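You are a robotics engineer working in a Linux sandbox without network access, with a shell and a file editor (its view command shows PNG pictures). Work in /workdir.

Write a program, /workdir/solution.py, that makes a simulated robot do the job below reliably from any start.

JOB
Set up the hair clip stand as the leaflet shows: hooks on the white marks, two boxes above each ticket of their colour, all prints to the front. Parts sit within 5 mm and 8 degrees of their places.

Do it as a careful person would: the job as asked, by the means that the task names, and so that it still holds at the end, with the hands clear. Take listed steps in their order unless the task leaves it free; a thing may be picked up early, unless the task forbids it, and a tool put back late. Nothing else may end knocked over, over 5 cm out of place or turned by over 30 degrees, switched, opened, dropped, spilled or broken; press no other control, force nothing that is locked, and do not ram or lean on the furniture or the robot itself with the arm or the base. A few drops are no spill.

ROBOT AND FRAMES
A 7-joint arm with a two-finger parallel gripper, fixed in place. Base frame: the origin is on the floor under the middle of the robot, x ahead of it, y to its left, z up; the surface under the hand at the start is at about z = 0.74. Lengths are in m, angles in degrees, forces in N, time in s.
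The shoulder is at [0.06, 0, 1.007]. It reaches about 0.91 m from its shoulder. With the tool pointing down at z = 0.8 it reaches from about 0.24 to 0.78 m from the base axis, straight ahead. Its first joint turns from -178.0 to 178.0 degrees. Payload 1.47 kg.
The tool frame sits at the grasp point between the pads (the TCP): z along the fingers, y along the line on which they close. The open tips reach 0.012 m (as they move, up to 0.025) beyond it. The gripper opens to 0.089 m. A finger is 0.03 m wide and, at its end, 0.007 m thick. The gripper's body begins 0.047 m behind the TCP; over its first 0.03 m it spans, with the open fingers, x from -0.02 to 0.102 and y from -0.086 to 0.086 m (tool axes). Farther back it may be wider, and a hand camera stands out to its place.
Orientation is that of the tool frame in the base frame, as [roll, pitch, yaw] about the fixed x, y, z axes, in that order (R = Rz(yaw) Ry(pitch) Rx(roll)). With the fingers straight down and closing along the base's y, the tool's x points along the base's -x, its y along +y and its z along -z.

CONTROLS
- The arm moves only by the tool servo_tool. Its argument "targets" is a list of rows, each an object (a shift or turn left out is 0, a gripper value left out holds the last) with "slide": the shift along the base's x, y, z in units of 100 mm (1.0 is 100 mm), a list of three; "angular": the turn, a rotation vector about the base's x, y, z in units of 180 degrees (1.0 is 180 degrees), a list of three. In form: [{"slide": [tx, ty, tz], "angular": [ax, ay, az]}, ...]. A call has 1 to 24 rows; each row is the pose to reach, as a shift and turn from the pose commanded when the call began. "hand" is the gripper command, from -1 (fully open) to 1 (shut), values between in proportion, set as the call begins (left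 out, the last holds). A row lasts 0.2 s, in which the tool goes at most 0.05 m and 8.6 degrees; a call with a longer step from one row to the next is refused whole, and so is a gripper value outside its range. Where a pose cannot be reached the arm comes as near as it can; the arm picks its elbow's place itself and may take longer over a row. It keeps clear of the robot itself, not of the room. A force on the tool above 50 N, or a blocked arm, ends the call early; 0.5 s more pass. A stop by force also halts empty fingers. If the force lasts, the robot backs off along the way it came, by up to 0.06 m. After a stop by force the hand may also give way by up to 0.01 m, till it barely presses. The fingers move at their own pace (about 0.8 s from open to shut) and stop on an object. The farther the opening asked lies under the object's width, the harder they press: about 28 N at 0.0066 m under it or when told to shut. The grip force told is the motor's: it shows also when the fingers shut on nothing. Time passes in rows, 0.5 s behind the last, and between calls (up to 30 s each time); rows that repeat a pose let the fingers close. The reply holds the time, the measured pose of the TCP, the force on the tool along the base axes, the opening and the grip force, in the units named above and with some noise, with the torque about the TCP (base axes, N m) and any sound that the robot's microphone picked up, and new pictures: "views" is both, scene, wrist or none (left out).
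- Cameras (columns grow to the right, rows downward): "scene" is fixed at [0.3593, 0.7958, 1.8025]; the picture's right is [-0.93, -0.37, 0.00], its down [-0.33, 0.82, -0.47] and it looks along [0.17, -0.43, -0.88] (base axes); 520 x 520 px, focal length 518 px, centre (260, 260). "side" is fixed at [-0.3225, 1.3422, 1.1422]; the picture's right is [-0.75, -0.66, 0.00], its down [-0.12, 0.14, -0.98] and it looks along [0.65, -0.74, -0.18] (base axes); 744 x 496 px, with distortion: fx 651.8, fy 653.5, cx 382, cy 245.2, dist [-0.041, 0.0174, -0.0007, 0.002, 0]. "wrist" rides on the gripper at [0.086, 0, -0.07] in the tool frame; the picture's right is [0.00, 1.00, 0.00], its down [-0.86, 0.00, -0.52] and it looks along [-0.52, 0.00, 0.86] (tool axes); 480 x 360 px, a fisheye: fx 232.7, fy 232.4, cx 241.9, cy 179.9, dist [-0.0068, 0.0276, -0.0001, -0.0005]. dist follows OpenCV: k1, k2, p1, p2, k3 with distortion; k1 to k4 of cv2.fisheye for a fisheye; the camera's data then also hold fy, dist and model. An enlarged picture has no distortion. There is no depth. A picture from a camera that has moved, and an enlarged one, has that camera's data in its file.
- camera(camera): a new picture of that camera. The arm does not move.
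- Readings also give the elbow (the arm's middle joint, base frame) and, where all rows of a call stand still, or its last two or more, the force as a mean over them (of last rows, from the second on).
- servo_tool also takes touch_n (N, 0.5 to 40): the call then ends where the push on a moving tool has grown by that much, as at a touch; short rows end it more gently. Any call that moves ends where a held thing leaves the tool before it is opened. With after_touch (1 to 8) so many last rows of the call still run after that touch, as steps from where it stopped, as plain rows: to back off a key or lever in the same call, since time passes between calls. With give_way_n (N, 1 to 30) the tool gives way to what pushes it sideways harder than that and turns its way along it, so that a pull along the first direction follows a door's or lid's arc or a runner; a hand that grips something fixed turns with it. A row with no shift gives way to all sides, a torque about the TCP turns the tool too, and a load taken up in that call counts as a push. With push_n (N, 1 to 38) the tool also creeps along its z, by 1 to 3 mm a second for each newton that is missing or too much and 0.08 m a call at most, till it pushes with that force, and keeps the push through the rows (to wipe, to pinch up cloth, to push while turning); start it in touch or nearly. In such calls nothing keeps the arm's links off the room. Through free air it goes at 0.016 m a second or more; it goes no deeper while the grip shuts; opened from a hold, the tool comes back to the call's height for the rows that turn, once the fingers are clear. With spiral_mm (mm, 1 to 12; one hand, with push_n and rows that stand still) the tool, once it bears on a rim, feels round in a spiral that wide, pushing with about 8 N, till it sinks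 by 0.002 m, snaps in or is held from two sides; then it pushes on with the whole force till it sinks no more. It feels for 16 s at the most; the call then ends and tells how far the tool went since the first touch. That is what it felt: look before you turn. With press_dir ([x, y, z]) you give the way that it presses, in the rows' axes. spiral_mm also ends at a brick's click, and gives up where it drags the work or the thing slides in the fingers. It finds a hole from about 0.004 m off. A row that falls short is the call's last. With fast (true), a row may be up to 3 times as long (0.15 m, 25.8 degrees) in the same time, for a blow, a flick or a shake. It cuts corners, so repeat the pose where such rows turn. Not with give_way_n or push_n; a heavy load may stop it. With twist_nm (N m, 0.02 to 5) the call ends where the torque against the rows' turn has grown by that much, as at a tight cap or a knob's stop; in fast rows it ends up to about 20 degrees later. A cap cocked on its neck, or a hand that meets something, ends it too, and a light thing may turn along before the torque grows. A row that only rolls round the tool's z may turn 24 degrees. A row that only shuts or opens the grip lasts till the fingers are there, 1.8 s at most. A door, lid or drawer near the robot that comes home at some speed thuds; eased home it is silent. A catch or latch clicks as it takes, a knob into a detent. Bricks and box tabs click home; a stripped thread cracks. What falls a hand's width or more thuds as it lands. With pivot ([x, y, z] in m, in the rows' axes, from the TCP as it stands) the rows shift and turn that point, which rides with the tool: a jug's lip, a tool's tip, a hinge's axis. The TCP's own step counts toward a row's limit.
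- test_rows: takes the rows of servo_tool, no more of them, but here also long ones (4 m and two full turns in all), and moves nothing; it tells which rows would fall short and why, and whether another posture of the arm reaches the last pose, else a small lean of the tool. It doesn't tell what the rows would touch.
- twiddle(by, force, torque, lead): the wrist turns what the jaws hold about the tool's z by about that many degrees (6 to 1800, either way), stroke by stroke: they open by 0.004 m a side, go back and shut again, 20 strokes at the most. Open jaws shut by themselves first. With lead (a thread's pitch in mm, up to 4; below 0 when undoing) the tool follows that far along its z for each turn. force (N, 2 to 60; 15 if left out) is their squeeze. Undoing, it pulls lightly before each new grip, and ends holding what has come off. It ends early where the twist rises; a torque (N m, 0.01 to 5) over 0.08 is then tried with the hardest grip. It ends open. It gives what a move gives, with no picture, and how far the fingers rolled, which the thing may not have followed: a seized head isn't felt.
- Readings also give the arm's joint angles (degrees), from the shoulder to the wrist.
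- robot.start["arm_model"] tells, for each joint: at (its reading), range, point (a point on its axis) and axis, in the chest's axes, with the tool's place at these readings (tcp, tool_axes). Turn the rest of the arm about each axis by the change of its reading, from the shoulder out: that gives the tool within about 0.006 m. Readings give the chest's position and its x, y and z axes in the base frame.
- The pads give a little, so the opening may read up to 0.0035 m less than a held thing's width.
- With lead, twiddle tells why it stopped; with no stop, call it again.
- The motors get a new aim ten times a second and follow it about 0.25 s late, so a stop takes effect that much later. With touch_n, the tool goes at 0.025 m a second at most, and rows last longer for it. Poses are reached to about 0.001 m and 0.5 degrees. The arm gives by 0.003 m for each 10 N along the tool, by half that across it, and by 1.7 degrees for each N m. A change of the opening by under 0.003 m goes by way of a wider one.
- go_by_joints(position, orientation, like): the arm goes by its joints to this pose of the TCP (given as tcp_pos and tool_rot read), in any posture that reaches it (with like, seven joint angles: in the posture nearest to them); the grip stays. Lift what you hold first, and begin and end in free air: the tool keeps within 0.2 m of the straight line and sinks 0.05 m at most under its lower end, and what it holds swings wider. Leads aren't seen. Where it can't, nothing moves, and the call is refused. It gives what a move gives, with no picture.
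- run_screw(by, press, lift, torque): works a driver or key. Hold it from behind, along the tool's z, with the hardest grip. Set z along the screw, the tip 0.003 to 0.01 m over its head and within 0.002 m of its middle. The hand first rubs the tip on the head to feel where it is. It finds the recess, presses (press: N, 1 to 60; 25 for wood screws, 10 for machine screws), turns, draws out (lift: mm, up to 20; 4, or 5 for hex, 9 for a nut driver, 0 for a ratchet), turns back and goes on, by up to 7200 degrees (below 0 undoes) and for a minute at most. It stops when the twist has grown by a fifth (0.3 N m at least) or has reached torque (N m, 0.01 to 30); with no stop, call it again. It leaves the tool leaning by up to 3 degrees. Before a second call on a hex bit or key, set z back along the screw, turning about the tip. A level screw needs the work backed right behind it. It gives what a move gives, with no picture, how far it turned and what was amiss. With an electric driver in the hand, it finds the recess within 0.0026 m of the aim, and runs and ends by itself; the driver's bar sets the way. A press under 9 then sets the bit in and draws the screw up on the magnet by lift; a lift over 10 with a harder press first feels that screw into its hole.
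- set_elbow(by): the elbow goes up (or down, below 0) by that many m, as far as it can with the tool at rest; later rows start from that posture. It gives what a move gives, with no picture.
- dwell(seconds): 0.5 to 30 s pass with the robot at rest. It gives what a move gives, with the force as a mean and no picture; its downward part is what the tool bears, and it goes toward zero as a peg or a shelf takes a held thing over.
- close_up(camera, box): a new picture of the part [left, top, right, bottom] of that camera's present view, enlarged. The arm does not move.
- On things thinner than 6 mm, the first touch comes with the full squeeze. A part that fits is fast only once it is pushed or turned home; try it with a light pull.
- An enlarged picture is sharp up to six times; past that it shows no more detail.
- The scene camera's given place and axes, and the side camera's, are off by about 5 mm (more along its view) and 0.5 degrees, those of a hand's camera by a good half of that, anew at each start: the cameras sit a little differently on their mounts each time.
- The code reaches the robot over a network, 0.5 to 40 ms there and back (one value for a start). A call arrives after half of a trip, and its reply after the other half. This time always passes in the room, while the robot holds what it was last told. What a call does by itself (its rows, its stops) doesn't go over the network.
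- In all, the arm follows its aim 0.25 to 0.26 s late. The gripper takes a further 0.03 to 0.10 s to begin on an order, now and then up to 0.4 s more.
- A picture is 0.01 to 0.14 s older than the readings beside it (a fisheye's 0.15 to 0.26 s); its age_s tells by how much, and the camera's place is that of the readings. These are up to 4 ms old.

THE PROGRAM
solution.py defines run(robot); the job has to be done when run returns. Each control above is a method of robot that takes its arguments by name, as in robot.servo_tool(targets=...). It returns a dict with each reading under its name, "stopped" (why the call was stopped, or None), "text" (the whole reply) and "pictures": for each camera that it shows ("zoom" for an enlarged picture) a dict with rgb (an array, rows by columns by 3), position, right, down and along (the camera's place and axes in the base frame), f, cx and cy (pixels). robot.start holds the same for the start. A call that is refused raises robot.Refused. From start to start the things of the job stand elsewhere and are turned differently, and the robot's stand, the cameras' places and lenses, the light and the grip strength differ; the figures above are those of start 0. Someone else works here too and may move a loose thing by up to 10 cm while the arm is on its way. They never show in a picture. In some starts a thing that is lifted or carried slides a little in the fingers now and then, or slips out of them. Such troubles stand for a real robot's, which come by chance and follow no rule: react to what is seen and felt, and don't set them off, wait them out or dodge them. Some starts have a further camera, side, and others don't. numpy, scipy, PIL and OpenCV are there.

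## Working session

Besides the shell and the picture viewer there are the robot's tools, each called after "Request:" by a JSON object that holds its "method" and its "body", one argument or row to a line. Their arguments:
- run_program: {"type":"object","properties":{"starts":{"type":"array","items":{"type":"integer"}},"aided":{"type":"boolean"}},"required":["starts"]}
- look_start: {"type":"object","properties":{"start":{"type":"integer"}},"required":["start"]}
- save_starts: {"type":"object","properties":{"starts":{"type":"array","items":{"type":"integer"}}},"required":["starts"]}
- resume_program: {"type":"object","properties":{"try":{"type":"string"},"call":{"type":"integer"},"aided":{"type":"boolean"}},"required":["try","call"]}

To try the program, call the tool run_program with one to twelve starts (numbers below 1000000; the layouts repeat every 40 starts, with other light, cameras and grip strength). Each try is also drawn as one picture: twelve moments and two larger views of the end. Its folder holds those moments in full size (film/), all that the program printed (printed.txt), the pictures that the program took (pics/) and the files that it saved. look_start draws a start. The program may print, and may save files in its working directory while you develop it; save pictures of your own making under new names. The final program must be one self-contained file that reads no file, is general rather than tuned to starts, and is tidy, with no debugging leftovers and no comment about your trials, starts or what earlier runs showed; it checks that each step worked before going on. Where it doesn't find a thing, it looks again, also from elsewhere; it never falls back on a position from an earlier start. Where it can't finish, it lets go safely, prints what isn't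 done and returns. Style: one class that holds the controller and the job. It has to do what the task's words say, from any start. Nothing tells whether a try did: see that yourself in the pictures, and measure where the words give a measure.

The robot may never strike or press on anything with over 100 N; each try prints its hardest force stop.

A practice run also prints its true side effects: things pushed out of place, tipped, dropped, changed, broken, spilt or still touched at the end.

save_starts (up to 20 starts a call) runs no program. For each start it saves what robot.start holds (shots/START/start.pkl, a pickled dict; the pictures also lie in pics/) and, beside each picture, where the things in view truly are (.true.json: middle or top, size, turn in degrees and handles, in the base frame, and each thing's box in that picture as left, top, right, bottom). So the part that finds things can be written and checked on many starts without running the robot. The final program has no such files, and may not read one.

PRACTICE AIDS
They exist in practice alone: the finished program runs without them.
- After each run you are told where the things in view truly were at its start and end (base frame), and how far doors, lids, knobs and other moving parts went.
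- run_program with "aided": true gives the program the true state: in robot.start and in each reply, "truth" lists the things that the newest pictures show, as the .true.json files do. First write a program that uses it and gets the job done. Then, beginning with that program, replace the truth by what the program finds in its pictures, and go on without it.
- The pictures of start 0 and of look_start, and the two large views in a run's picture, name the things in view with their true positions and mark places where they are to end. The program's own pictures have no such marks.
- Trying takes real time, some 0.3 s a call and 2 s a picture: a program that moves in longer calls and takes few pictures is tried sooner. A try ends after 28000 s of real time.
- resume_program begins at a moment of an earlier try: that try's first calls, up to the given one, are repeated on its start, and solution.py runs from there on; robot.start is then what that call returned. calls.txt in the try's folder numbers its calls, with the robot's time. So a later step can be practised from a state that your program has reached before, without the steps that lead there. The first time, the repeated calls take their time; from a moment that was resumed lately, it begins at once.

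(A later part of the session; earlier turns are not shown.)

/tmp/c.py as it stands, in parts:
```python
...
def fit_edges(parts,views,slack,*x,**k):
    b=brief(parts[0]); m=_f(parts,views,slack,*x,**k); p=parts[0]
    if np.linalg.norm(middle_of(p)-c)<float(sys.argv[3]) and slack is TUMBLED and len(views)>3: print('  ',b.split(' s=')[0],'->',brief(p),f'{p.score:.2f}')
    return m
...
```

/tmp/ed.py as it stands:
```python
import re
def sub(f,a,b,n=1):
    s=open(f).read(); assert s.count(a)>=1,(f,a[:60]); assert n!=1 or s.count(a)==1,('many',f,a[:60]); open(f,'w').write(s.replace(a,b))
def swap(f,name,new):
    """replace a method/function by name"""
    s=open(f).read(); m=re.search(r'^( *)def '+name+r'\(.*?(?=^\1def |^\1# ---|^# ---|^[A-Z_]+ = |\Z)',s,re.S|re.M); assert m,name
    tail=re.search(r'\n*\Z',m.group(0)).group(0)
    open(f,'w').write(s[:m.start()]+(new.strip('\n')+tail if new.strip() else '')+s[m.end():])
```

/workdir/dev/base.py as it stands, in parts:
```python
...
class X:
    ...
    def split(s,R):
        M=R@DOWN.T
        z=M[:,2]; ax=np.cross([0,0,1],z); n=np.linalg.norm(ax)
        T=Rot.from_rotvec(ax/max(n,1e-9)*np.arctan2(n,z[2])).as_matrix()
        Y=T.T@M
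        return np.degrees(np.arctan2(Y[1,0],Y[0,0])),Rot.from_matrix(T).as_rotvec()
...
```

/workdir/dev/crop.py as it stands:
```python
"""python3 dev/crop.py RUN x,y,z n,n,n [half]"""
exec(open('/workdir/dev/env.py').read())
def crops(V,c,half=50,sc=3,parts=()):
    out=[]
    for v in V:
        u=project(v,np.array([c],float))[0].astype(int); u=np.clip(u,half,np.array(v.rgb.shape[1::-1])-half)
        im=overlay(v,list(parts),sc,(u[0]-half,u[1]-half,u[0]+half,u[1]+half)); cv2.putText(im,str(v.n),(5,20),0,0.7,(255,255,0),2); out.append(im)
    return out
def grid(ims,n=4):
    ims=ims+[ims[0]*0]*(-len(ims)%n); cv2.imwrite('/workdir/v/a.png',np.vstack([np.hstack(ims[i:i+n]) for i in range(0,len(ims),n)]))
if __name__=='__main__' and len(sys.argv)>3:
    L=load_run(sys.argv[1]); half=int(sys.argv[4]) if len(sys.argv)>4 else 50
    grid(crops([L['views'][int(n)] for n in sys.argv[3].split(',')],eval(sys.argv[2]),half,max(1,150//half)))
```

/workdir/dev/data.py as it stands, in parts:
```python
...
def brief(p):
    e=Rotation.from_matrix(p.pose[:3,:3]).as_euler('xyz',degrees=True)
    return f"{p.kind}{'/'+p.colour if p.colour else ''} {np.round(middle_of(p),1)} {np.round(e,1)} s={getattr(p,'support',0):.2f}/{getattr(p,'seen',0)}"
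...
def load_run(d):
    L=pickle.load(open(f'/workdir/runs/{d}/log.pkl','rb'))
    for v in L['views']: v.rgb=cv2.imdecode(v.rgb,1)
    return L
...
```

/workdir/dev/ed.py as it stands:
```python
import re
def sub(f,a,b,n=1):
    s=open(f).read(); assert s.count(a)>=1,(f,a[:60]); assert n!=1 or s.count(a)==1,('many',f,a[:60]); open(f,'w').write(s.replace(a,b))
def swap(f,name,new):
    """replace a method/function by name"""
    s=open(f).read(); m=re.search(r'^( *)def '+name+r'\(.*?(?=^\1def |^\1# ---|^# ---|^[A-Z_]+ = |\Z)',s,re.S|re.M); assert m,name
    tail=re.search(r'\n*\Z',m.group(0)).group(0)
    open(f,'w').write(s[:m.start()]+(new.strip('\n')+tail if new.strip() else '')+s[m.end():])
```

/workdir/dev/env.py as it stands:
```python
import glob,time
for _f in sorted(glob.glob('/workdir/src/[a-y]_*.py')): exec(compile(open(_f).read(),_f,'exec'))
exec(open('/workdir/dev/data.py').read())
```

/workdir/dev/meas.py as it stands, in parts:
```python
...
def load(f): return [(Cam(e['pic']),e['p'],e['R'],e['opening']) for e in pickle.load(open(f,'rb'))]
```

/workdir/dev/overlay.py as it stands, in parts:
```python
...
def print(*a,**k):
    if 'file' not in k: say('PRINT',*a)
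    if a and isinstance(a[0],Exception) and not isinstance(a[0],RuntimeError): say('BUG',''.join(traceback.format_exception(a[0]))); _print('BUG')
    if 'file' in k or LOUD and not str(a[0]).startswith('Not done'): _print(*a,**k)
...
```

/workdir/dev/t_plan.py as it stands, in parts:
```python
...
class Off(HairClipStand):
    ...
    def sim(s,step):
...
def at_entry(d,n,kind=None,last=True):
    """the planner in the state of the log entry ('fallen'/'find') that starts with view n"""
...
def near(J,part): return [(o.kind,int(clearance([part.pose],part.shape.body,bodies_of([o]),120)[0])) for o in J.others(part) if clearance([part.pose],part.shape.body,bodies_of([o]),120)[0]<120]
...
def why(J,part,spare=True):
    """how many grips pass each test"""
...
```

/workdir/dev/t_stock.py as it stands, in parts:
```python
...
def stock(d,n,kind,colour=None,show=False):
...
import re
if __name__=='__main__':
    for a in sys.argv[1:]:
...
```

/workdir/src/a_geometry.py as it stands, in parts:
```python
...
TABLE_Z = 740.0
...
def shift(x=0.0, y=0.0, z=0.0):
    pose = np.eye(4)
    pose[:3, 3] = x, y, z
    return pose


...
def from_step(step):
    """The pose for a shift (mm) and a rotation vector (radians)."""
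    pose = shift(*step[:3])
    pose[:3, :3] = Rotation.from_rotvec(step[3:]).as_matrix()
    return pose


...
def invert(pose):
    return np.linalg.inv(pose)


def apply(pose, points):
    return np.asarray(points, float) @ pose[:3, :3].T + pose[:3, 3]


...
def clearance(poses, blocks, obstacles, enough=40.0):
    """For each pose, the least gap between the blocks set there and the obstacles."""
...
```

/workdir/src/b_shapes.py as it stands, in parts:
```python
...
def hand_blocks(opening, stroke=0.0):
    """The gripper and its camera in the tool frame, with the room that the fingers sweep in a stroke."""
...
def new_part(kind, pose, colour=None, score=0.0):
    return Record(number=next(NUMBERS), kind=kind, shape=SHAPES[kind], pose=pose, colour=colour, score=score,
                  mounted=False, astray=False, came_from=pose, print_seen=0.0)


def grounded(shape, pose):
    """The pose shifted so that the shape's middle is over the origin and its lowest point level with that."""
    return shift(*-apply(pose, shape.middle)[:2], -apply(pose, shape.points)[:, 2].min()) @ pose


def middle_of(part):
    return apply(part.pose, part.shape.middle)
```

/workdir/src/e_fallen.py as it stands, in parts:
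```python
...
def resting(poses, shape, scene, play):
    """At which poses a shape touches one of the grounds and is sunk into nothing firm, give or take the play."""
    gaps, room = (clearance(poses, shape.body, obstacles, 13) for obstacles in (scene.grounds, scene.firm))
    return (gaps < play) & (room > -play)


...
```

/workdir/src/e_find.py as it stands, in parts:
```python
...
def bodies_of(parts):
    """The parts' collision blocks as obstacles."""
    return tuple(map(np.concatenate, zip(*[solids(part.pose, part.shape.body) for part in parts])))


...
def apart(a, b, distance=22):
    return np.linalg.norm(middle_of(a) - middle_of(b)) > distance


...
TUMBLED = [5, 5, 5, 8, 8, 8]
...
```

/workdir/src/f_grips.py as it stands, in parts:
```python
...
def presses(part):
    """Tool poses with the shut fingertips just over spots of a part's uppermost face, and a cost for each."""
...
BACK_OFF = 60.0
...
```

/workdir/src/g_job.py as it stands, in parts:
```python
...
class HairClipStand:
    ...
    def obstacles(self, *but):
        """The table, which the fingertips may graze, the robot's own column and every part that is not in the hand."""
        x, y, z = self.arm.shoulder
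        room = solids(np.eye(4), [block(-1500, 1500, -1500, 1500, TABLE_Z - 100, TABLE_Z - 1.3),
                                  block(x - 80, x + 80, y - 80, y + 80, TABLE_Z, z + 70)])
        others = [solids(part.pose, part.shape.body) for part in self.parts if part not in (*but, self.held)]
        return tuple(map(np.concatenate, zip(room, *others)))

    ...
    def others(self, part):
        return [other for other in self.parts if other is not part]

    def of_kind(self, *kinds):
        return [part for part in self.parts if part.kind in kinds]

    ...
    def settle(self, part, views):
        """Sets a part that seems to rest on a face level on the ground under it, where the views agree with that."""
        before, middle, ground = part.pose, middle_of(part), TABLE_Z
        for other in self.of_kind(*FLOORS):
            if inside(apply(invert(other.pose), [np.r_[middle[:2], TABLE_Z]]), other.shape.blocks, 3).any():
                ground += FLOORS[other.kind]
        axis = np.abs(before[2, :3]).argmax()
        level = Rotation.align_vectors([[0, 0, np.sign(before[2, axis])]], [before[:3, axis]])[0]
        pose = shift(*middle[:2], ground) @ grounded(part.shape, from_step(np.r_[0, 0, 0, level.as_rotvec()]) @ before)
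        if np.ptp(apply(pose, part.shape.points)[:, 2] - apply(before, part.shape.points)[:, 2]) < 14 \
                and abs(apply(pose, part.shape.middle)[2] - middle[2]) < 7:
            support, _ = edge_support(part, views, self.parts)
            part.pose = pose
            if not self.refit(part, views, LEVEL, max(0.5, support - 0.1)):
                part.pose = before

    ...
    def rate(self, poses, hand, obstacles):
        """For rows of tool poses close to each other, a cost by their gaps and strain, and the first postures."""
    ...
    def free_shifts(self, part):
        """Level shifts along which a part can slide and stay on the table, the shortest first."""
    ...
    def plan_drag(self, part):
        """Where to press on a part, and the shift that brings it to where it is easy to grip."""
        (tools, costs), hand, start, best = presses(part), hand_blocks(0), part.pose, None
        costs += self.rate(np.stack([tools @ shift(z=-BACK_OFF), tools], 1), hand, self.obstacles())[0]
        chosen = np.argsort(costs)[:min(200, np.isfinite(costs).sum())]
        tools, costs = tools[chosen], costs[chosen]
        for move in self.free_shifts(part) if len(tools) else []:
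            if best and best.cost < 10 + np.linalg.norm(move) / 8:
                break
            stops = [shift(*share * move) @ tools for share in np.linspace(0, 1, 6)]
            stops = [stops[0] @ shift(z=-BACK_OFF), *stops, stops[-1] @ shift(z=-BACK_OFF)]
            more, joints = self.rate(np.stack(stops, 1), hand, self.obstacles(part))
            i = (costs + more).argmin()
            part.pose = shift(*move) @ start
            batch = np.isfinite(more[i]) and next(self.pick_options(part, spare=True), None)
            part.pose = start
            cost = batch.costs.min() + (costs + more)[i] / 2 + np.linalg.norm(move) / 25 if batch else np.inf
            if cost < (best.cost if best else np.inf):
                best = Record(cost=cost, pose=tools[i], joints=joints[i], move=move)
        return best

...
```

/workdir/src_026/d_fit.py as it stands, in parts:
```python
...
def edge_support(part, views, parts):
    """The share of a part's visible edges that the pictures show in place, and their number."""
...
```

```bash
cd /workdir && cat src/e_fallen.py
```

```text
# ---------------------------------------------------------------- finding what has fallen

def grey_map(view, size, darker=False):
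    """How much each pixel looks like a grey thing, smaller than the size, that stands out from its ground."""
    sharp, ground = (np.log(image + np.float32(8)) for image in (view.rgb, cv2.medianBlur(view.rgb, size)))
    contrast = (ground - sharp).mean(2) / 0.25 if darker else np.linalg.norm(sharp - ground, axis=2) / 0.15
    return np.clip(contrast - 0.6, 0, 1) * (view.colours['white'] + view.colours['black'])


def thin_map(view):
    """How much each pixel looks like a thin, grey line."""
    logs, disc = np.log(view.rgb + np.float32(8)), cv2.getStructuringElement(cv2.MORPH_ELLIPSE, (7, 7))
    contrast = sum(cv2.morphologyEx(logs, way, disc) for way in (cv2.MORPH_TOPHAT, cv2.MORPH_BLACKHAT)).mean(2)
    return np.clip(contrast / 0.15 - 0.5, 0, 1) * cv2.dilate(view.colours['white'] + view.colours['black'], disc)


def part_map(view, kind, colour, known):
    """How much each pixel looks like a part of this kind; grey and white say little where known things show."""
    if kind in ('hook', 'rod'):
        found = cv2.dilate(grey_map(view, 35) if kind == 'hook' else thin_map(view), np.ones((3, 3)))
        return found * (0.4 + 0.6 * open_pixels(view, [part for part in known if part.kind != 'hook holder'], 65))
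    if kind == 'bar':
        found = np.maximum(grey_map(view, 81, True), view.colours['black'])
    elif kind == 'sign':
        found = np.maximum(view.colours['magenta'] + view.colours['pink'], view.colours['sign'] * (0.5 + view.open / 2))
    else:
        found = view.colours[colour]
    return cv2.morphologyEx(found, cv2.MORPH_CLOSE, np.ones((9, 9)))


def over_table(view, corners):
    """1 where a view looks toward the table, 0 where it looks past it."""
    rim = np.concatenate([np.linspace(a, b, 30) for a, b in zip(corners, np.roll(corners, -1, axis=0))])
    pixels = project(view, np.c_[rim, np.full(len(rim), TABLE_Z)])
    return cv2.fillPoly(np.zeros(view.rgb.shape[:2], np.float32), [pixels.astype(np.int32)], 1)


def hull(views, kind, colour, grid, scene):
    """For a grid of points, how well each fits being in, and being out of, a part of this kind."""
    rows, total, count, least = grid.reshape(len(grid), -1, 3), 0, 0, 1
    for view in views:
        pixels = project(view, rows)
        visible = sample(open_pixels(view) * over_table(view, scene.table), pixels)
        shown = visible * sample(part_map(view, kind, colour, scene.parts), pixels)
        total, count, least = total + shown, count + visible, np.minimum(least, shown + 1 - visible)
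    least *= count > 1.5
    within = (total / np.maximum(count, 0.8 * len(views))) ** 2 + 0.5 * least
    likely = within > 0.15
    near = np.clip(2 - distance_to(rows[likely], scene.grounds).min(-1) / 50, 0, 1)
    free = distance_to(rows[likely], (scene.firm[0], np.maximum(scene.firm[1] - 1, 0.5))).min(-1) > 0
    within[likely] = np.where(free, within[likely] * near, -0.5)
    return [np.pad(volume.reshape(grid.shape[:3]), 1) for volume in (within, -least)]


def shell(shape, random, count=70):
    """Points just in, and points a little out of, a shape's edges."""
    chosen = random.choice(np.nonzero(~shape.on_face)[0], count)
    points, ways = shape.points[chosen], unit(random.normal(size=(count, 60, 3)))
    room = distance_to(points[:, None] + 6 * ways, solids(np.eye(4), shape.body)).min(-1)
    outward = ways[np.arange(count), room.argmax(1)]
    return points - 2.5 * outward * (shape.radii[chosen] == 0)[:, None], points + 6 * outward


def turned_about(pivots, turns, shifts):
    poses = np.tile(np.eye(4), (len(pivots), 1, 1))
    poses[:, :3, :3], poses[:, :3, 3] = turns.as_matrix(), pivots + shifts - turns.apply(pivots)
    return poses


def crowding(places, scores):
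    """For each place, how many better ones lie in the same small cell."""
    cells = (places // 30) @ [1, 1e3, 1e6]
    order = np.lexsort((-scores, cells))
    ranks = np.empty(len(order))
    ranks[order] = np.arange(len(order)) - np.searchsorted(cells[order], cells[order])
    return ranks


def resting(poses, shape, scene, play):
    """At which poses a shape touches one of the grounds and is sunk into nothing firm, give or take the play."""
    gaps, room = (clearance(poses, shape.body, obstacles, 13) for obstacles in (scene.grounds, scene.firm))
    return (gaps < play) & (room > -play)


def look_alikes(kind):
    """Shifts and turns of a part after which much of it is where it was."""
    if kind == 'hook':
        return [shift(*pivot + [0, slide, 0]) @ from_step(np.r_[0, 0, 0, np.radians(spin) * unit(ROD[1] - pivot)])
                @ shift(*-pivot) for pivot in (ROD[0], np.array([0, 0, -14]))
                for spin in range(0, 360, 90) for slide in both_ways(0, 10)]
    if kind == 'box':
        return [shift(z=rise) @ turn('y', spin) @ shift(z=-pivot)
                for spin in range(0, 360, 90) for pivot, rise in ((36, 36), (36, 26), (36, 46), (50, 50))]
    spins = (0, 45, 90, 135) if kind == 'bar' else (0,)
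    return [shift(x=slide) @ turn('x', spin) for spin in spins for slide in both_ways(0, 10, 22, 45, 80)]


def tumbled(views, kind, colour, centre, scene, count=24):
    """Likely poses of a part that may lie any way up: many random poses climb toward its hull."""
    shape, random = SHAPES[kind], np.random.default_rng(0)
    step, radius, height = {'hook': (3, 190, 200), 'box': (4, 230, 220)}.get(kind, (4, 280, 280))
    low, high = np.r_[centre[:2] - radius, TABLE_Z - 2 * step], np.r_[centre[:2] + radius, TABLE_Z + height]
    grid = np.stack(np.meshgrid(*(np.arange(a, b, step) for a, b in zip(low, high)), indexing='ij'), -1)
    inner, outer = shell(shape, random)
    tests = list(zip(hull(views, kind, colour, grid, scene), (inner, outer)))
    if shape.rods:
        rod = np.concatenate([np.linspace(a, b, int(np.linalg.norm(b - a) / 4)) for a, b, _ in shape.rods])
        beside = rod + 7 * unit(random.normal(size=rod.shape) * [1, 0, 1])
        tests += zip(hull(views, 'rod', colour, grid, scene), (rod, beside))

    def scores(poses):
        total = 0
        for volume, points in tests:
            cells = (poses[:, :3, :3] @ points.T + poses[:, :3, 3:] - low[:, None]) / step + 1.5
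            cells = np.ravel_multi_index(cells.astype(int).transpose(1, 0, 2), volume.shape, 'clip')
            total += volume.take(cells).mean(1) * 2 / len(tests)
        return total

    within, seeded = tests[-2]
    weights = np.maximum(within[1:-1, 1:-1, 1:-1].ravel().astype(float), 1e-3) ** 5
    seeds = grid.reshape(-1, 3)[random.choice(len(weights), 20000, p=weights / weights.sum())]
    pivots = random.choice(seeded, len(seeds))
    poses = turned_about(pivots, Rotation.from_quat(random.normal(size=(len(seeds), 4))), seeds - pivots)
    best, levers = scores(poses), np.sqrt(inner.var(0).sum() - inner.var(0))
    for size in np.geomspace(10, 1.2, 150):
        ranks = crowding(poses[:, :3, :3] @ shape.middle + poses[:, :3, 3], best)
        keep = np.argsort(0.002 * ranks - best)[:max(1500, int(0.92 * len(best)))]
        poses, best = poses[keep], best[keep]
        shifts, turns = size * random.normal(size=(2, len(poses), 3)) * (random.random((2, len(poses), 3)) < 0.5)
        trials = poses @ turned_about(random.choice(inner, len(poses)), Rotation.from_rotvec(turns / levers), shifts)
        merits = scores(trials)
        poses[merits > best], best = trials[merits > best], np.maximum(merits, best)
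    parts, places = [], poses[:, :3, :3] @ inner.T + poses[:, :3, 3:]
    merits = best * resting(poses, shape, scene, 9)
    while len(parts) < count and merits.max() > 0.15:
        i = merits.argmax()
        parts.append(new_part(kind, poses[i], colour, best[i]))
        distances = np.linalg.norm(places - places[i], axis=1).mean(1)
        merits *= np.select([distances < 7, distances < 40], [0, 0.95], 1)
    return parts
```

```bash
cd /workdir && export OMP_NUM_THREADS=1 OPENBLAS_NUM_THREADS=1; cat > /tmp/w.py <<'E'
exec(open('/workdir/dev/t_plan.py').read())
J,part=at_entry('036_start63',121)
print(brief(part),near(J,part)); 
for o in J.of_kind('sign holder'): print(brief(o), np.round(apply(invert(o.pose),apply(part.pose,[[-135,0,0],[135,0,0],[-135,0,62],[135,0,62]]))))
why(J,part)
print('shifts',len(J.free_shifts(part)))
(tools,costs)=presses(part); c=J.rate(np.stack([tools @ shift(z=-BACK_OFF), tools], 1), hand_blocks(0), J.obstacles())[0]; print(len(c),np.isfinite(c).sum())
E
python3 /tmp/w.py & python3 dev/t_stock.py '036_start63 55 hook'; wait; grep -n "fallen\|PRINT\|TRUTH\|DROP\|REGRIP" runs/036_start63/trace.txt | cut -c1-170 | head -50
```

```text
sign [539.4 -40.2 753.2] [-110.8    0.   160.7] s=0.00/0 [('carton', 87), ('box', 102), ('box', 93), ('box', 92), ('box', 92), ('box', 110), ('sign holder', 1)]
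sign holder [551.7  -0.7 748.9] [  0.    0.  160.8] s=0.00/0 [[-136.   13.   25.]
 [ 134.   12.   25.]
 [-136.   70.    3.]
 [ 134.   70.    3.]]
   sign 4.0 220 0 0 ik:0 others:0 self:0 12:0 30:0 60:0 lift:0
   sign 4.0 966 0 0 ik:0 others:0 self:0 12:0 30:0 60:0 lift:0
   sign 4.0 728 0 0 ik:0 others:0 self:0 12:0 30:0 60:0 lift:0
   sign 4.0 560 0 0 ik:0 others:0 self:0 12:0 30:0 60:0 lift:0
   sign 4.0 224 0 0 ik:0 others:0 self:0 12:0 30:0 60:0 lift:0
   sign 4.0 224 0 0 ik:0 others:0 self:0 12:0 30:0 60:0 lift:0
   sign 4.0 252 0 0 ik:0 others:0 self:0 12:0 30:0 60:0 lift:0
   sign 4.0 308 0 0 ik:0 others:0 self:0 12:0 30:0 60:0 lift:0
   sign 4.0 28 0 0 ik:0 others:0 self:0 12:0 30:0 60:0 lift:0
   sign 4.0 56 0 0 ik:0 others:0 self:0 12:0 30:0 60:0 lift:0
   sign 62.0 1966 912 912 ik:812 others:0 self:0 12:0 30:0 60:0 lift:0
   sign 4.0 800 0 0 ik:0 others:0 self:0 12:0 30:0 60:0 lift:0
shifts 52
1404 926
036_start63 55 14s 7 missing {None: 1}
    hook [391.8 533.7 774.4] [ 0.1 -1.1 13.4] s=0.75/356  
    hook [339.5 520.8 774.5] [ 0.3  0.2 13.6] s=0.82/301  
    truth [([0.353, 0.527, 0.772], -70.0, 14)]
44:[106] DROP bar stage 0 0.30 at [ -42. -240.  207.]
45:[106]   TRUTH new hook bar [0.513, 0.549, 0.768] -165.0 9
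46:[106]   TRUTH new bar hook [0.475, 0.544, 0.754] 68.0 14
47:[109] PRINT the bar slipped out of the fingers
52:[122] fallen bar [512.  548.8 770. ] [-174.5   -7.  -165. ] s=0.86/771 c=0.42 ERR [ 1.2 -0.1 -1.8] y-165 t9 v 21 3
54:[144] fallen bar [511.7 549.2 769.4] [-176.2   -7.3 -165. ] s=0.84/1905 c=0.42 ERR [ 1.3  0.4 -1.2] y-165 t9 v 21 7
78:[207] DROP hook stage 0 0.29 at [ -24. -179.  164.]
79:[207]   TRUTH new bar hook [0.353, 0.527, 0.772] -70.0 14
80:[210] PRINT the hook slipped out of the fingers
87:[226] fallen hook [372.6 512.2 795.6] [-118.2   17.1  -77.4] s=0.71/175 c=0.66 ERR [ 11.  -32.2   0.7] y-70 t14 v 44 3
89:[248] fallen hook [372.8 511.  795.3] [-118.3   17.2  -79.3] s=0.47/688 c=0.66 ERR [ 11.6 -32.5   1.2] y-70 t14 v 44 7
91:[270] fallen hook [678.5 534.3 812.9] [-177.4   67.4 -179. ] s=0.57/665 c=0.57 ERR [-145.7    7.8  248.5] y14 t1 v 44 7
95:[292] fallen hook [352.4 527.9 772.4] [-13.9   1.  -70.8] s=0.83/343 c=1.09 ERR [-1.1 -0.4  0.3] y-70 t14 v 55 3
97:[312] fallen no hook v 55 7
99:[329] fallen hook [659.8 435.1 789.2] [-46.5  13.3 -74.7] s=0.65/249 c=0.45 ERR [157.1 121.2 204. ] y14 t1 v 62 3
101:[354] fallen hook [362.2 525.7 776.6] [ -8.2  -0.3 -77.1] s=0.69/402 c=0.75 ERR [3.4 7.9 5.8] y-70 t14 v 62 7
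105:[370] PRINT the hook is not where it was
111:[387] fallen hook [357.7 528.6 755.7] [ 10.9   0.2 -69.6] s=0.63/390 c=0.88 ERR [  0.2   1.8 -16.9] y-70 t14 v 71 3
113:[405] fallen hook [355.5 527.5 760.4] [  2.9   0.3 -69.2] s=0.54/887 c=0.88 ERR [  0.5   2.  -11.7] y-70 t14 v 71 7
115:[425] fallen hook [393.9 254.  753.7] [ 9.4 -2.6 88.6] s=0.51/174 c=0.59 ERR [-265.2  -59.7    2.5] y14 t1 v 78 3
117:[453] fallen no hook v 78 7
119:[485] fallen hook [331.3 500.2 809. ] [-55.6 -48.   71. ] s=0.62/224 c=0.30 ERR [ 12.1 -31.7  25. ] y14 t1 v 78 7
122:[505] fallen hook [357.1 530.  753.8] [ 13.5   4.3 -68. ] s=0.75/216 c=0.58 ERR [  0.1   0.5 -18.9] y-70 t14 v 89 3
124:[527] fallen hook [360.3 530.9 770. ] [-12.7   0.8 -70.7] s=0.62/716 c=0.93 ERR [-1.3  8.4 -0.2] y-70 t14 v 89 7
126:[556] fallen hook [357.7 534.6 766.1] [-74.9 -67.5  13.1] s=0.66/397 c=0.93 ERR [-3.   9.5  4. ] y-70 t14 v 89 7
127:[556] == REGRIP hook [357.7 534.6 766.1] [-74.9 -67.5  13.1] s=0.66/397
132:[579] PRINT the hook is not where it was
133:[579]   TRUTH new bar hook [0.337, 0.519, 0.773] 13.0 1
134:[579]   TRUTH new bar hook [0.378, 0.529, 0.773] 12.0 1
135:[579]   TRUTH new bar hook [0.335, 0.528, 0.777] -80.0 21
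143:[608] fallen no hook v 106 3
145:[632] fallen no hook v 106 7
146:[632] PRINT enough looks
159:[675] DROP sign stage 0 0.10 at [-83. 323. 140.]
160:[675]   TRUTH new header sign [0.54, -0.04, 0.753] 161.0 110
161:[677] PRINT the sign slipped out of the fingers
166:[691] fallen sign [539.4 -39.9 753.9] [-110.9    0.1  160.6] s=0.96/324 c=1.23 ERR [ 0.6 -0.9 -0.2] y161 t110 v 121 3
168:[710] fallen sign [539.4 -40.2 753.2] [-110.8    0.   160.7] s=0.91/800 c=1.26 ERR [ 0.5 -0.4  0.3] y161 t110 v 121 7
170:[710] == REGRIP sign [539.4 -40.2 753.2] [-110.8    0.   160.7] s=0.91/800
172:[710] PRINT there is no way to get at the sign
177:[741] fallen sign [539.7 -39.8 754.2] [-110.6   -0.1  160.7] s=0.96/327 c=1.18 ERR [ 0.4 -1.1 -0.6] y161 t110 v 128 3
179:[758] fallen sign [539.8 -39.8 753.7] [ 69.2  -0.  160.7] s=0.91/776 c=1.30 ERR [0.3 0.6 0.3] y161 t110 v 128 7
181:[758] == REGRIP sign [539.8 -39.8 753.7] [-110.8   -0.   160.7] s=0.91/776
183:[758] PRINT there is no way to get at the sign
190:[798] fallen sign [539.7 -40.2 753.9] [-110.4   -0.1  160.8] s=0.91/302 c=1.19 ERR [ 0.2 -0.9 -0. ] y161 t110 v 141 3
192:[815] fallen sign [539.8 -39.9 753.5] [ 69.7  -0.1 160.7] s=0.86/742 c=1.31 ERR [0.2 0.5 0.2] y161 t110 v 141 7
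194:[815] == REGRIP sign [539.8 -39.9 753.5] [-110.3   -0.1  160.7] s=0.86/742
196:[815] PRINT there is no way to get at the sign
202:[840] PRINT Not done: the hook over the purple ticket is not in its place.
203:[840] PRINT Not done: the rear purple box is not in its place.
```

```bash
cd /workdir && export OMP_NUM_THREADS=1 OPENBLAS_NUM_THREADS=1; cat > /tmp/w.py <<'E'
import sys; sys.argv=sys.argv[:1]
exec(open('/workdir/dev/t_stock.py').read().split("if __name__")[0])
J,V=stock('036_start63',55,'hook')
L=load_run('036_start63'); e=[e for e in L['log'] if e[0]=='fallen' and e[1][0]==55][0]
p=new_part(*e[2][0]); p.astray=True; p0=p.pose
for v in V: print(v.n,np.round(edge_support(p,[v],J.parts),2),end=' ')
print()
fit_edges([p],V,TUMBLED,J.parts); print(brief(p),[apart(p,o) for o in J.of_kind('hook')])
for v in V: print(v.n,np.round(edge_support(p,[v],J.parts),2),end=' ')
scene = Record(table=J.table, parts=J.parts, grounds=J.obstacles(),firm=J.obstacles(*J.of_kind('hook holder')))
print(resting([p.pose,p0],p.shape,scene,6.5),clearance([p.pose,p0],p.shape.body,scene.firm,13))
E
python3 /tmp/w.py; grep -n "def apart" -A8 src/*.py; grep -n "^SURE\|^LEAST_SEEN\|^TUMBLED" -A1 src/*.py; python3 dev/crop.py 036_start63 353,527,772 55,56,57,58,59,60,61 70
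```

```text
036_start63 55 14s 7 missing {None: 1}
    hook [391.8 533.7 774.4] [ 0.1 -1.1 13.4] s=0.75/356  
    hook [339.5 520.8 774.5] [ 0.3  0.2 13.6] s=0.82/301  
    truth [([0.353, 0.527, 0.772], -70.0, 14)]
55 [  0.61 134.  ] 56 [  0.67 191.  ] 57 [  0.61 210.  ] 58 [  0.52 210.  ] 59 [  0.62 210.  ] 60 [  0.51 210.  ] 61 [  0.62 185.  ] 
hook [352.4 527.9 772.9] [-14.    1.1 -70.8] s=0.79/863 [np.True_, np.False_]
55 [  0.66 134.  ] 56 [  0.67 191.  ] 57 [  0.63 210.  ] 58 [  0.58 210.  ] 59 [  0.64 210.  ] 60 [  0.54 210.  ] 61 [  0.63 186.  ] [ True False] [-6.2  -6.68]
src/e_find.py:186:def apart(a, b, distance=22):
src/e_find.py-187-    return np.linalg.norm(middle_of(a) - middle_of(b)) > distance
src/e_find.py-188-
src/e_find.py-189-
src/e_find.py-190-HOLDERS = {'bar': 'bar holder', 'hook': 'hook holder', 'box': 'carton', 'sign': 'sign holder'}
src/e_find.py-191-STOCK = {'bar': Counter([None]), 'hook': Counter([None] * 3), 'box': Counter(BOX_COLOURS * 2), 'sign': Counter([None])}
src/e_find.py-192-
src/e_find.py-193-# How parts stand in or beside their holders, and how they can be set down, the best way first;
src/e_find.py-194-# a hook that is let go 25 degrees off a face tips onto it.
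src/e_find.py:203:SURE = {'bar': (0.67, 1.05), 'hook': (0.63, 1.3), 'box': (0.62, 1.3), 'sign': (0.78, 1.3)}
src/e_find.py:204:LEAST_SEEN = 110
src/e_find.py-205-
--
src/e_find.py:216:TUMBLED = [5, 5, 5, 8, 8, 8]
src/e_find.py-217-PLAY = [2, 2, 2, 2, 1, 1]
```

View /workdir/v/a.png

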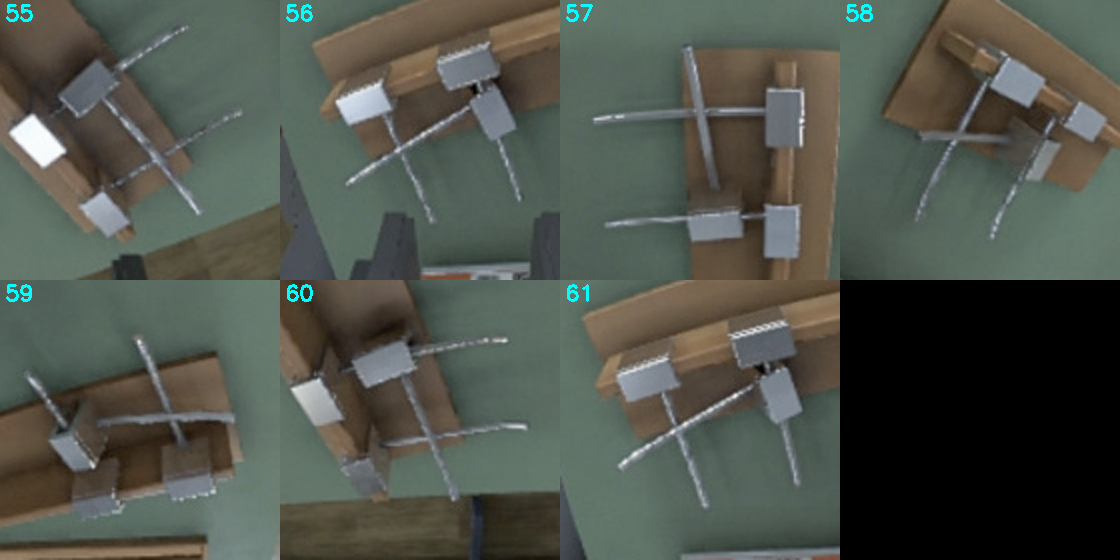

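```bash
cd /workdir && python3 - <<'E'
exec(open('dev/ed.py').read())
sub('src/e_find.py',"""def apart(a, b, distance=22):
    return np.linalg""","""def apart(a, b, distance=22):
    \"\"\"Whether two finds are different parts; hooks may lie across each other.\"\"\"
    crossed = a.kind == b.kind == 'hook' and abs(a.pose[:3, 1] @ b.pose[:3, 1]) < 0.7
    return crossed or np.linalg""")
sub('src/b_shapes.py',"""def middle_of(part):
    return apply(part.pose, part.shape.middle)
""","""def middle_of(part):
    return apply(part.pose, part.shape.middle)


def levelled(part, ground):
    \"\"\"A part's pose once it has tipped onto its lowest face, on a ground of this height.\"\"\"
    axis = np.abs(part.pose[2, :3]).argmax()
    level = Rotation.align_vectors([[0, 0, np.sign(part.pose[2, axis])]], [part.pose[:3, axis]])[0]
    return shift(*middle_of(part)[:2], ground) @ grounded(part.shape, from_step(np.r_[0, 0, 0, level.as_rotvec()]) @ part.pose)
""")
f='src/g_job.py'
sub(f,"""        axis = np.abs(before[2, :3]).argmax()
        level = Rotation.align_vectors([[0, 0, np.sign(before[2, axis])]], [before[:3, axis]])[0]
        pose = shift(*middle[:2], ground) @ grounded(part.shape, from_step(np.r_[0, 0, 0, level.as_rotvec()]) @ before)
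        if np.ptp(apply(pose, part.shape.points)[:, 2] - apply(before, part.shape.points)[:, 2]) < 14 \\
                and abs(apply(pose, part.shape.middle)[2] - middle[2]) < 7:
""","""        pose = levelled(part, ground)
        rises = (apply(pose, part.shape.points) - apply(before, part.shape.points))[:, 2]
        if np.ptp(rises) < 14 and abs(apply(pose, part.shape.middle)[2] - middle[2]) < 7:
""")
sub(f,"""            part.pose = shift(*move) @ start
            batch = np.isfinite""","""            part.pose = shift(*move) @ start
            if clearance([part.pose], part.shape.body, bodies_of(self.others(part)))[0] > 4:
                part.pose = levelled(part, TABLE_Z)
            batch = np.isfinite""")
E
sed -i 's/if clearance(\[part.pose\],part.shape.body,bodies_of(s.others(part)))\[0\]>4: part.pose=.*/if clearance([part.pose],part.shape.body,bodies_of(s.others(part)))[0]>4: part.pose=levelled(part,TABLE_Z)/' dev/t_plan.py
cat dev/env.py | head -8; ./build.sh; export OMP_NUM_THREADS=1 OPENBLAS_NUM_THREADS=1; cat > /tmp/w.py <<'E'
exec(open('/workdir/dev/t_plan.py').read())
J=Off('036_start63'); L=pickle.load(open(f'/workdir/runs/036_start63/log.pkl','rb'))
J,part=at_entry('036_start63',121)
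print(J.sim(J.step))
E
python3 /tmp/w.py & python3 dev/t_stock.py '036_start63 55 hook'; wait; cat dev/x_drop.py; cat /tmp/d.py
```

```text
import glob,time
for _f in sorted(glob.glob('/workdir/src/[a-y]_*.py')): exec(compile(open(_f).read(),_f,'exec'))
exec(open('/workdir/dev/data.py').read())
load 3.3
ok [-50.0, 11.9, 19.9] m1.14 10s
036_start63 55 14s 7 missing {}
    hook [391.8 533.7 774.4] [ 0.1 -1.1 13.4] s=0.75/356  
    hook [339.5 520.8 774.5] [ 0.3  0.2 13.6] s=0.82/301  
    hook [352.4 527.9 772.9] [-14.    1.2 -70.8] s=0.79/863 astray 
    truth [([0.353, 0.527, 0.772], -70.0, 14)]
    ok [6.4] m1.14 1s

# ---- practice only: let parts fall on purpose, to try the recovery
class Dropper(Dev):
    KINDS={'bar':0.7,'hook':1,'box':1,'sign':1}; KEEP=(0,1,4,7,10)
    def survey(s,*a):
        super().survey(*a)
        if s.KEEP:
            bar,hook,sign=s.steps[0],s.steps[4].base,s.steps[-1]
            s.steps=[t for t in s.steps if (t in (bar,hook,sign) or t.base is hook) and t.kind in s.KINDS]
    def mount(s,step):
        if not hasattr(s,'rng'): s.rng=np.random.default_rng(int(abs(s.robot.start['tcp_pos'][1])*1e4+abs(s.stand.pose[0,3]))+SEED)
        p=s.KINDS[step.kind]*{1:1,2:0.2}.get(step.tries,0)
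        s.when=s.rng.choice([-1,0,1],p=[0.45,0.45,0.1]) if s.rng.random()<p else None
        s.stage=None; s.lifting=False
        super().mount(step)
    def bring(s,step):
        s.stage=0
        try: super().bring(step)
        finally: s.stage=None
    def let_fall(s,*note):
        say('DROP',s.held.kind,*note,'at',np.round(apply(invert(s.stand.pose),middle_of(s.held))))
        s.when=None
        s.robot.servo_tool(targets=[{}]*4,hand=float(np.clip(1-(s.held_width+16)/44.5,-1,1)))
        s.moved(s.robot.servo_tool(targets=[{}],hand=1.0))
    def lift_for(s,part):
        s.lifting=True; return super().lift_for(part)
    def slide(s,poses,touch=None,**k):
        if getattr(s,'when',None)==-1 and s.held and s.lifting and k.get('pace')==12:
            u=s.rng.uniform(0.4,1); super().slide([blend(s.aim,poses[0],u)],pace=12)
            say('DROP',s.held.kind,'lift',f'{u:.2f}'); s.when=None
            s.robot.servo_tool(targets=[{}]*3,hand=float(np.clip(1-(s.held_width+16)/44.5,-1,1)))
            s.robot.servo_tool(targets=[{'slide':[0,0,0.15]},{'slide':[0,0,0.3]}]); s.moved(s.robot.servo_tool(targets=[{}],hand=1.0))
        return super().slide(poses,touch,**k)
    def travel(s,pose,q):
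        if getattr(s,'stage',None) is not None and s.held:
            if s.stage==s.when:
                s.margins=[]; way,_=s.way_to(q); way=np.array(way)
                t=np.r_[0,np.cumsum(np.abs(np.diff(way,axis=0)).max(1)+1e-3)]; u=s.rng.uniform(0,t[-1])
                at=np.array([np.interp(u,t,c) for c in way.T])
                for w in list(way[1:][t[1:]<u])+[at]: s.jump(forward(s.arm,w[None])[0][0],w)
                s.let_fall('stage',s.stage,f'{u/t[-1]:.2f}')
            s.stage+=1
        super().travel(pose,q)
    def take_stock(s,place,kind,*a):
        if s.step:
            s.step.looks=getattr(s.step,'looks',0)+(not any(middle_of(p)[0]==place[0] for p in s.parts) or 1)
            if s.step.looks>7: s.step.tries=max(4,s.step.tries); raise RuntimeError('enough looks')
        super().take_stock(place,kind,*a)
    def drag(s,part): say('== DRAG',brief(part)); super().drag(part)
    def next_step(s):
        for st in s.steps:
            if not st.part and (st.tries>=4 or (st.base and st.base.tries>=6 and not st.base.part)) and st.tries<6:
                say('GAVE UP',st.name); _print('GAVE UP',st.name); st.tries=6
        steps=s.steps; s.steps=[st for st in steps if st.part or st.tries<6]
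        try: return super().next_step()
        finally: s.steps=steps
MAXTRIES=9; SEED=5; LOUD=False
def run(robot):
    t=time.time(); job=Dev.job=Dropper(Spy(robot))
    try: job.run()
    except Exception: say(traceback.format_exc()); _print('CRASH',traceback.format_exc()[-200:])
    finish(job,t)
exec(open('/workdir/dev/t_drop.py').read())
if __name__=='__main__':
    par=int(sys.argv[1]); names=sys.argv[3:]
    for n in range(par,int(sys.argv[2]),2):
      for name in names:
        k,rest=LIE[name]; rng=np.random.default_rng(n+len(name))
        if k==2: k=rng.integers(1,4)
        if k==6: k=rng.integers(4,10)
        J=setup(n,k); st,p,w=drop2(J,k,rest,rng); nr=[x for x in near(J,p) if x[1]<25]
        if st.kind=='box': J.choose_swing(st)
        print(n,name,k,w,nr,J.sim(st),flush=True)
```

```bash
cd /workdir && sed -n 1,25p src/a_geometry.py; python3 - <<'E'
exec(open('dev/ed.py').read())
s=open('src/a_geometry.py').read()
print('warnings' in s)
E
```

```text
"""Sets up the hair clip stand: bar, hooks, two rows of boxes, header sign.

Lengths are in mm and angles in degrees; a pose is a 4 x 4 matrix in the base frame.
Parts are found by their colours in views from above, measured by fitting their edges in
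the hand camera's pictures, and looked at again before each grasp and after each release.
"""
import itertools
from collections import Counter, defaultdict
from types import SimpleNamespace as Record

import cv2
import numpy as np
from scipy.spatial.transform import Rotation

TABLE_Z = 740.0


# ---------------------------------------------------------------- geometry

def shift(x=0.0, y=0.0, z=0.0):
    pose = np.eye(4)
    pose[:3, 3] = x, y, z
    return pose


False
```

```bash
cd /workdir && python3 - <<'E'
exec(open('dev/ed.py').read())
sub('src/a_geometry.py',"import itertools\n","import itertools\nimport warnings\n")
sub('src/a_geometry.py',"TABLE_Z = 740.0\n","warnings.filterwarnings('ignore', 'Gimbal lock')  # the angles that it gives there are still right\n\nTABLE_Z = 740.0\n")
E
./build.sh dev/x_drop.py
```

```text
(no output)
```

Request:
{"method": "run_program", "body": {
  "starts": [63,52,60,79],
  "aided": true
}}

```text
start 63: the program ran to its end; ended at 518 s after 313 calls; force stops 0; side effects: none; picture: runs/039_start63/film.png
truly, at the start (base frame, m): peg stand middle [0.478, 0.326, 0.85], turned 179.0 degrees; hook bar middle [0.491, 0.644, 0.751], turned 180.0 degrees; header sign middle [0.553, 0.0, 0.775], turned 161.0 degrees; bar hook middle [0.341, 0.52, 0.773], turned 14.0 degrees; hair clip box middle [0.37, 0.161, 0.794], turned -98.0 degrees; hair clip box middle [0.501, 0.144, 0.794], turned -98.0 degrees; bar hook middle [0.394, 0.533, 0.773], turned 14.0 degrees; hair clip box middle [0.327, 0.167, 0.794], turned -98.0 degrees; hair clip box middle [0.458, 0.15, 0.794], turned -98.0 degrees; bar hook middle [0.484, 0.555, 0.753], turned 84.0 degrees; hair clip box middle [0.414, 0.156, 0.794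], turned -98.0 degrees; hair clip box middle [0.545, 0.138, 0.794], turned -98.0 degrees; slotted carton middle [0.436, 0.153, 0.756], turned -98.0 degrees
truly, at the end (base frame, m): peg stand middle [0.478, 0.326, 0.85], turned 179.0 degrees; hook bar middle [0.478, 0.296, 0.901], turned 179.0 degrees; header sign middle [0.477, 0.271, 0.971], turned 179.0 degrees; bar hook middle [0.341, 0.52, 0.773], turned 14.0 degrees; hair clip box middle [0.37, 0.162, 0.794], turned -98.0 degrees; hair clip box middle [0.501, 0.144, 0.794], turned -98.0 degrees; bar hook middle [0.478, 0.336, 0.898], turned 179.0 degrees; hair clip box middle [0.479, 0.356, 0.854], turned 179.0 degrees; hair clip box middle [0.478, 0.332, 0.853], turned 179.0 degrees; bar hook middle [0.482, 0.566, 0.753], turned 89.0 degrees; hair clip box middle [0.414, 0.156, 0.794], turned -98.0 degrees; hair clip box middle [0.544, 0.138, 0.794], turned -98.0 degrees; slotted carton middle [0.435, 0.153, 0.756], turned -98.0 degrees; hook holder middle [0.387, 0.563, 0.762], turned 14.0 degrees
DONE 518s b2 h2 b2 b2 s2

start 52: the program ran to its end; ended at 871 s after 473 calls; force stops 0; side effects: none; picture: runs/039_start52/film.png
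truly, at the start (base frame, m): peg stand middle [0.525, 0.159, 0.85], turned -137.0 degrees; hook bar middle [0.419, 0.554, 0.755], turned 3.0 degrees; header sign middle [0.438, -0.305, 0.775], turned -155.0 degrees; bar hook middle [0.372, 0.419, 0.773], turned 7.0 degrees; hair clip box middle [0.364, -0.123, 0.794], turned -96.0 degrees; hair clip box middle [0.496, -0.137, 0.794], turned -96.0 degrees; bar hook middle [0.427, 0.425, 0.773], turned 7.0 degrees; hair clip box middle [0.321, -0.119, 0.794], turned -96.0 degrees; hair clip box middle [0.452, -0.132, 0.794], turned -96.0 degrees; bar hook middle [0.482, 0.431, 0.773], turned 7.0 degrees; hair clip box middle [0.408, -0.128, 0.794], turned -96.0 degrees; hair clip box middle [0.539, -0.141, 0.794], turned -96.0 degrees; hook holder middle [0.423, 0.455, 0.762], turned 7.0 degrees; bar holder middle [0.419, 0.554, 0.745], turned 3.0 degrees
truly, at the end (base frame, m): peg stand middle [0.525, 0.159, 0.85], turned -137.0 degrees; hook bar middle [0.546, 0.137, 0.901], turned 43.0 degrees; header sign middle [0.562, 0.119, 0.971], turned -137.0 degrees; bar hook middle [0.372, 0.419, 0.773], turned 7.0 degrees; hair clip box middle [0.363, -0.124, 0.794], turned -96.0 degrees; hair clip box middle [0.494, -0.137, 0.794], turned -96.0 degrees; bar hook middle [0.517, 0.166, 0.898], turned -137.0 degrees; hair clip box middle [0.503, 0.182, 0.854], turned -137.0 degrees; hair clip box middle [0.518, 0.165, 0.853], turned -137.0 degrees; bar hook middle [0.482, 0.431, 0.773], turned 7.0 degrees; hair clip box middle [0.407, -0.128, 0.794], turned -96.0 degrees; hair clip box middle [0.538, -0.141, 0.794], turned -96.0 degrees; hook holder middle [0.423, 0.455, 0.762], turned 7.0 degrees; leaflet middle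 [0.726, 0.556, 0.873], turned -85.0 degrees
DONE 871s b2 h2 b4 b3 s3

start 60: the program ran to its end; ended at 946 s after 516 calls; force stops 0; side effects: none; picture: runs/039_start60/film.png
truly, at the start (base frame, m): peg stand middle [0.481, 0.221, 0.85], turned 86.0 degrees; hook bar middle [0.421, 0.612, 0.755], turned 2.0 degrees; header sign middle [0.461, -0.23, 0.775], turned -173.0 degrees; bar hook middle [0.395, 0.466, 0.773], turned -7.0 degrees; hair clip box middle [0.358, -0.124, 0.794], turned -72.0 degrees; hair clip box middle [0.484, -0.084, 0.794], turned -72.0 degrees; bar hook middle [0.449, 0.46, 0.773], turned -7.0 degrees; hair clip box middle [0.316, -0.138, 0.794], turned -72.0 degrees; hair clip box middle [0.442, -0.097, 0.794], turned -72.0 degrees; bar hook middle [0.504, 0.454, 0.773], turned -7.0 degrees; hair clip box middle [0.4, -0.111, 0.794], turned -72.0 degrees; hair clip box middle [0.526, -0.07, 0.794], turned -72.0 degrees; slotted carton middle [0.421, -0.104, 0.756], turned -72.0 degrees; sign holder middle [0.461, -0.23, 0.75], turned 7.0 degrees
truly, at the end (base frame, m): peg stand middle [0.481, 0.221, 0.85], turned 86.0 degrees; hook bar middle [0.451, 0.224, 0.901], turned -94.0 degrees; header sign middle [0.426, 0.225, 0.971], turned 86.0 degrees; bar hook middle [0.395, 0.466, 0.773], turned -6.0 degrees; hair clip box middle [0.358, -0.124, 0.794], turned -72.0 degrees; hair clip box middle [0.483, -0.084, 0.794], turned -72.0 degrees; bar hook middle [0.492, 0.221, 0.898], turned 86.0 degrees; hair clip box middle [0.513, 0.22, 0.854], turned 87.0 degrees; hair clip box middle [0.49, 0.221, 0.853], turned 86.0 degrees; bar hook middle [0.504, 0.454, 0.773], turned -6.0 degrees; hair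 clip box middle [0.399, -0.111, 0.794], turned -72.0 degrees; hair clip box middle [0.526, -0.07, 0.794], turned -72.0 degrees; hook holder middle [0.453, 0.49, 0.762], turned -6.0 degrees
DONE 946s b2 h2 b2 b3 s4

start 79: the program ran to its end; ended at 1005 s after 595 calls; force stops 0; side effects: none; picture: runs/039_start79/film.png
truly, at the start (base frame, m): peg stand middle [0.472, 0.18, 0.85], turned -18.0 degrees; hook bar middle [0.382, 0.622, 0.755], turned 16.0 degrees; header sign middle [0.412, -0.203, 0.775], turned 175.0 degrees; bar hook middle [0.37, 0.468, 0.773], turned -37.0 degrees; hair clip box middle [0.431, -0.038, 0.794], turned -89.0 degrees; hair clip box middle [0.563, -0.036, 0.794], turned -89.0 degrees; bar hook middle [0.414, 0.435, 0.773], turned -37.0 degrees; hair clip box middle [0.387, -0.039, 0.794], turned -89.0 degrees; hair clip box middle [0.519, -0.037, 0.794], turned -89.0 degrees; bar hook middle [0.457, 0.402, 0.773], turned -37.0 degrees; hair clip box middle [0.475, -0.037, 0.794], turned -89.0 degrees; hair clip box middle [0.607, -0.035, 0.794], turned -89.0 degrees; slotted carton middle [0.497, -0.037, 0.756], turned -89.0 degrees; sign holder middle [0.412, -0.203, 0.75], turned -5.0 degrees
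truly, at the end (base frame, m): peg stand middle [0.472, 0.18, 0.85], turned -18.0 degrees; hook bar middle [0.482, 0.208, 0.901], turned -18.0 degrees; header sign middle [0.489, 0.232, 0.971], turned -18.0 degrees; bar hook middle [0.37, 0.468, 0.773], turned -37.0 degrees; hair clip box middle [0.432, -0.038, 0.794], turned -89.0 degrees; hair clip box middle [0.563, -0.036, 0.794], turned -89.0 degrees; bar hook middle [0.413, 0.435, 0.773], turned -37.0 degrees; hair clip box middle [0.462, 0.15, 0.854], turned -19.0 degrees; hair clip box middle [0.469, 0.171, 0.853], turned -18.0 degrees; bar hook middle [0.469, 0.17, 0.898], turned -18.0 degrees; hair clip box middle [0.474, -0.037, 0.794], turned -89.0 degrees; hair clip box middle [0.607, -0.035, 0.794], turned -89.0 degrees; slotted carton middle [0.497, -0.037, 0.756], turned -89.0 degrees; hook holder middle [0.432, 0.459, 0.762], turned -37.0 degrees
DONE 1005s b4 h2 b2 b3 s2
```

```bash
cd /workdir && for n in 52 60 79; do echo "--$n"; grep "DROP\|PRINT\|== REGRIP\|== DRAG\|ADJUST\|BUG" runs/039_start$n/trace.txt | grep -v "slipped out" | cut -c1-105; done
```

```text
--52
[104] DROP bar stage 0 0.68 at [-102.  -74.  284.]
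[237] DROP hook stage 0 0.38 at [ -81. -154.  190.]
[342] DROP box lift 0.77
[406] DROP box stage 0 0.65 at [ 70.  30. 324.]
[420] PRINT a move through free air was stopped
[535] DROP box stage 0 0.56 at [167.  17. 357.]
[605] == REGRIP box/purple [380.  -40.8 768. ] [ 26.7 -90.   46.9] s=0.77/840
[744] DROP sign lift 0.46
[776] DROP sign lift 0.52
[833] == ADJUST box
--60
[119] DROP bar stage 1 0.88 at [  1.  16. 242.]
[239] DROP hook lift 0.71
[353] DROP box stage 0 0.19 at [-284.  -12.  216.]
[396] == REGRIP box/purple [421.4 -85.5 817.8] [ 28.9  14.8 -91.3] s=0.72/1122
[525] DROP box stage 0 0.61 at [-199.  -39.  249.]
[563] == REGRIP box/purple [571.5 122.4 768. ] [-19.1  90.   59.6] s=0.74/1013
[679] == ADJUST box
[723] DROP sign stage 0 0.41 at [-283.  -57.  272.]
[774] PRINT the sign is not where it was
[910] == ADJUST sign
--79
[98] DROP bar lift 0.88
[238] DROP hook stage 1 0.27 at [  3.  -6. 306.]
[279] == REGRIP hook [453.9 116.1 782.4] [-25.8  -1.  -18.5] s=0.83/805
[408] DROP box stage 1 0.19 at [-13. -99. 222.]
[510] DROP box stage 0 0.18 at [  -8. -225.  200.]
[546] == REGRIP box/purple [307.4 -45.7 748. ] [ 90.  -0. -84.] s=0.92/1179
[612] == REGRIP box/purple [ 340.9 -299.   748. ] [ 90.    0.  -83.9] s=0.88/1263
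[699] DROP box stage 0 0.75 at [  48. -188.  229.]
[797] DROP sign stage 0 0.91 at [ 36.  23. 383.]
[835] == REGRIP sign [465.9  73.4 777.2] [90.3 -1.1 27.1] s=0.90/646
[835] == DRAG sign [465.9  73.4 777.2] [90.3 -1.1 27.1] s=0.90/646
[887] == REGRIP sign [451.2  74.  769.7] [99.  -9.5 24.8] s=0.89/657
```

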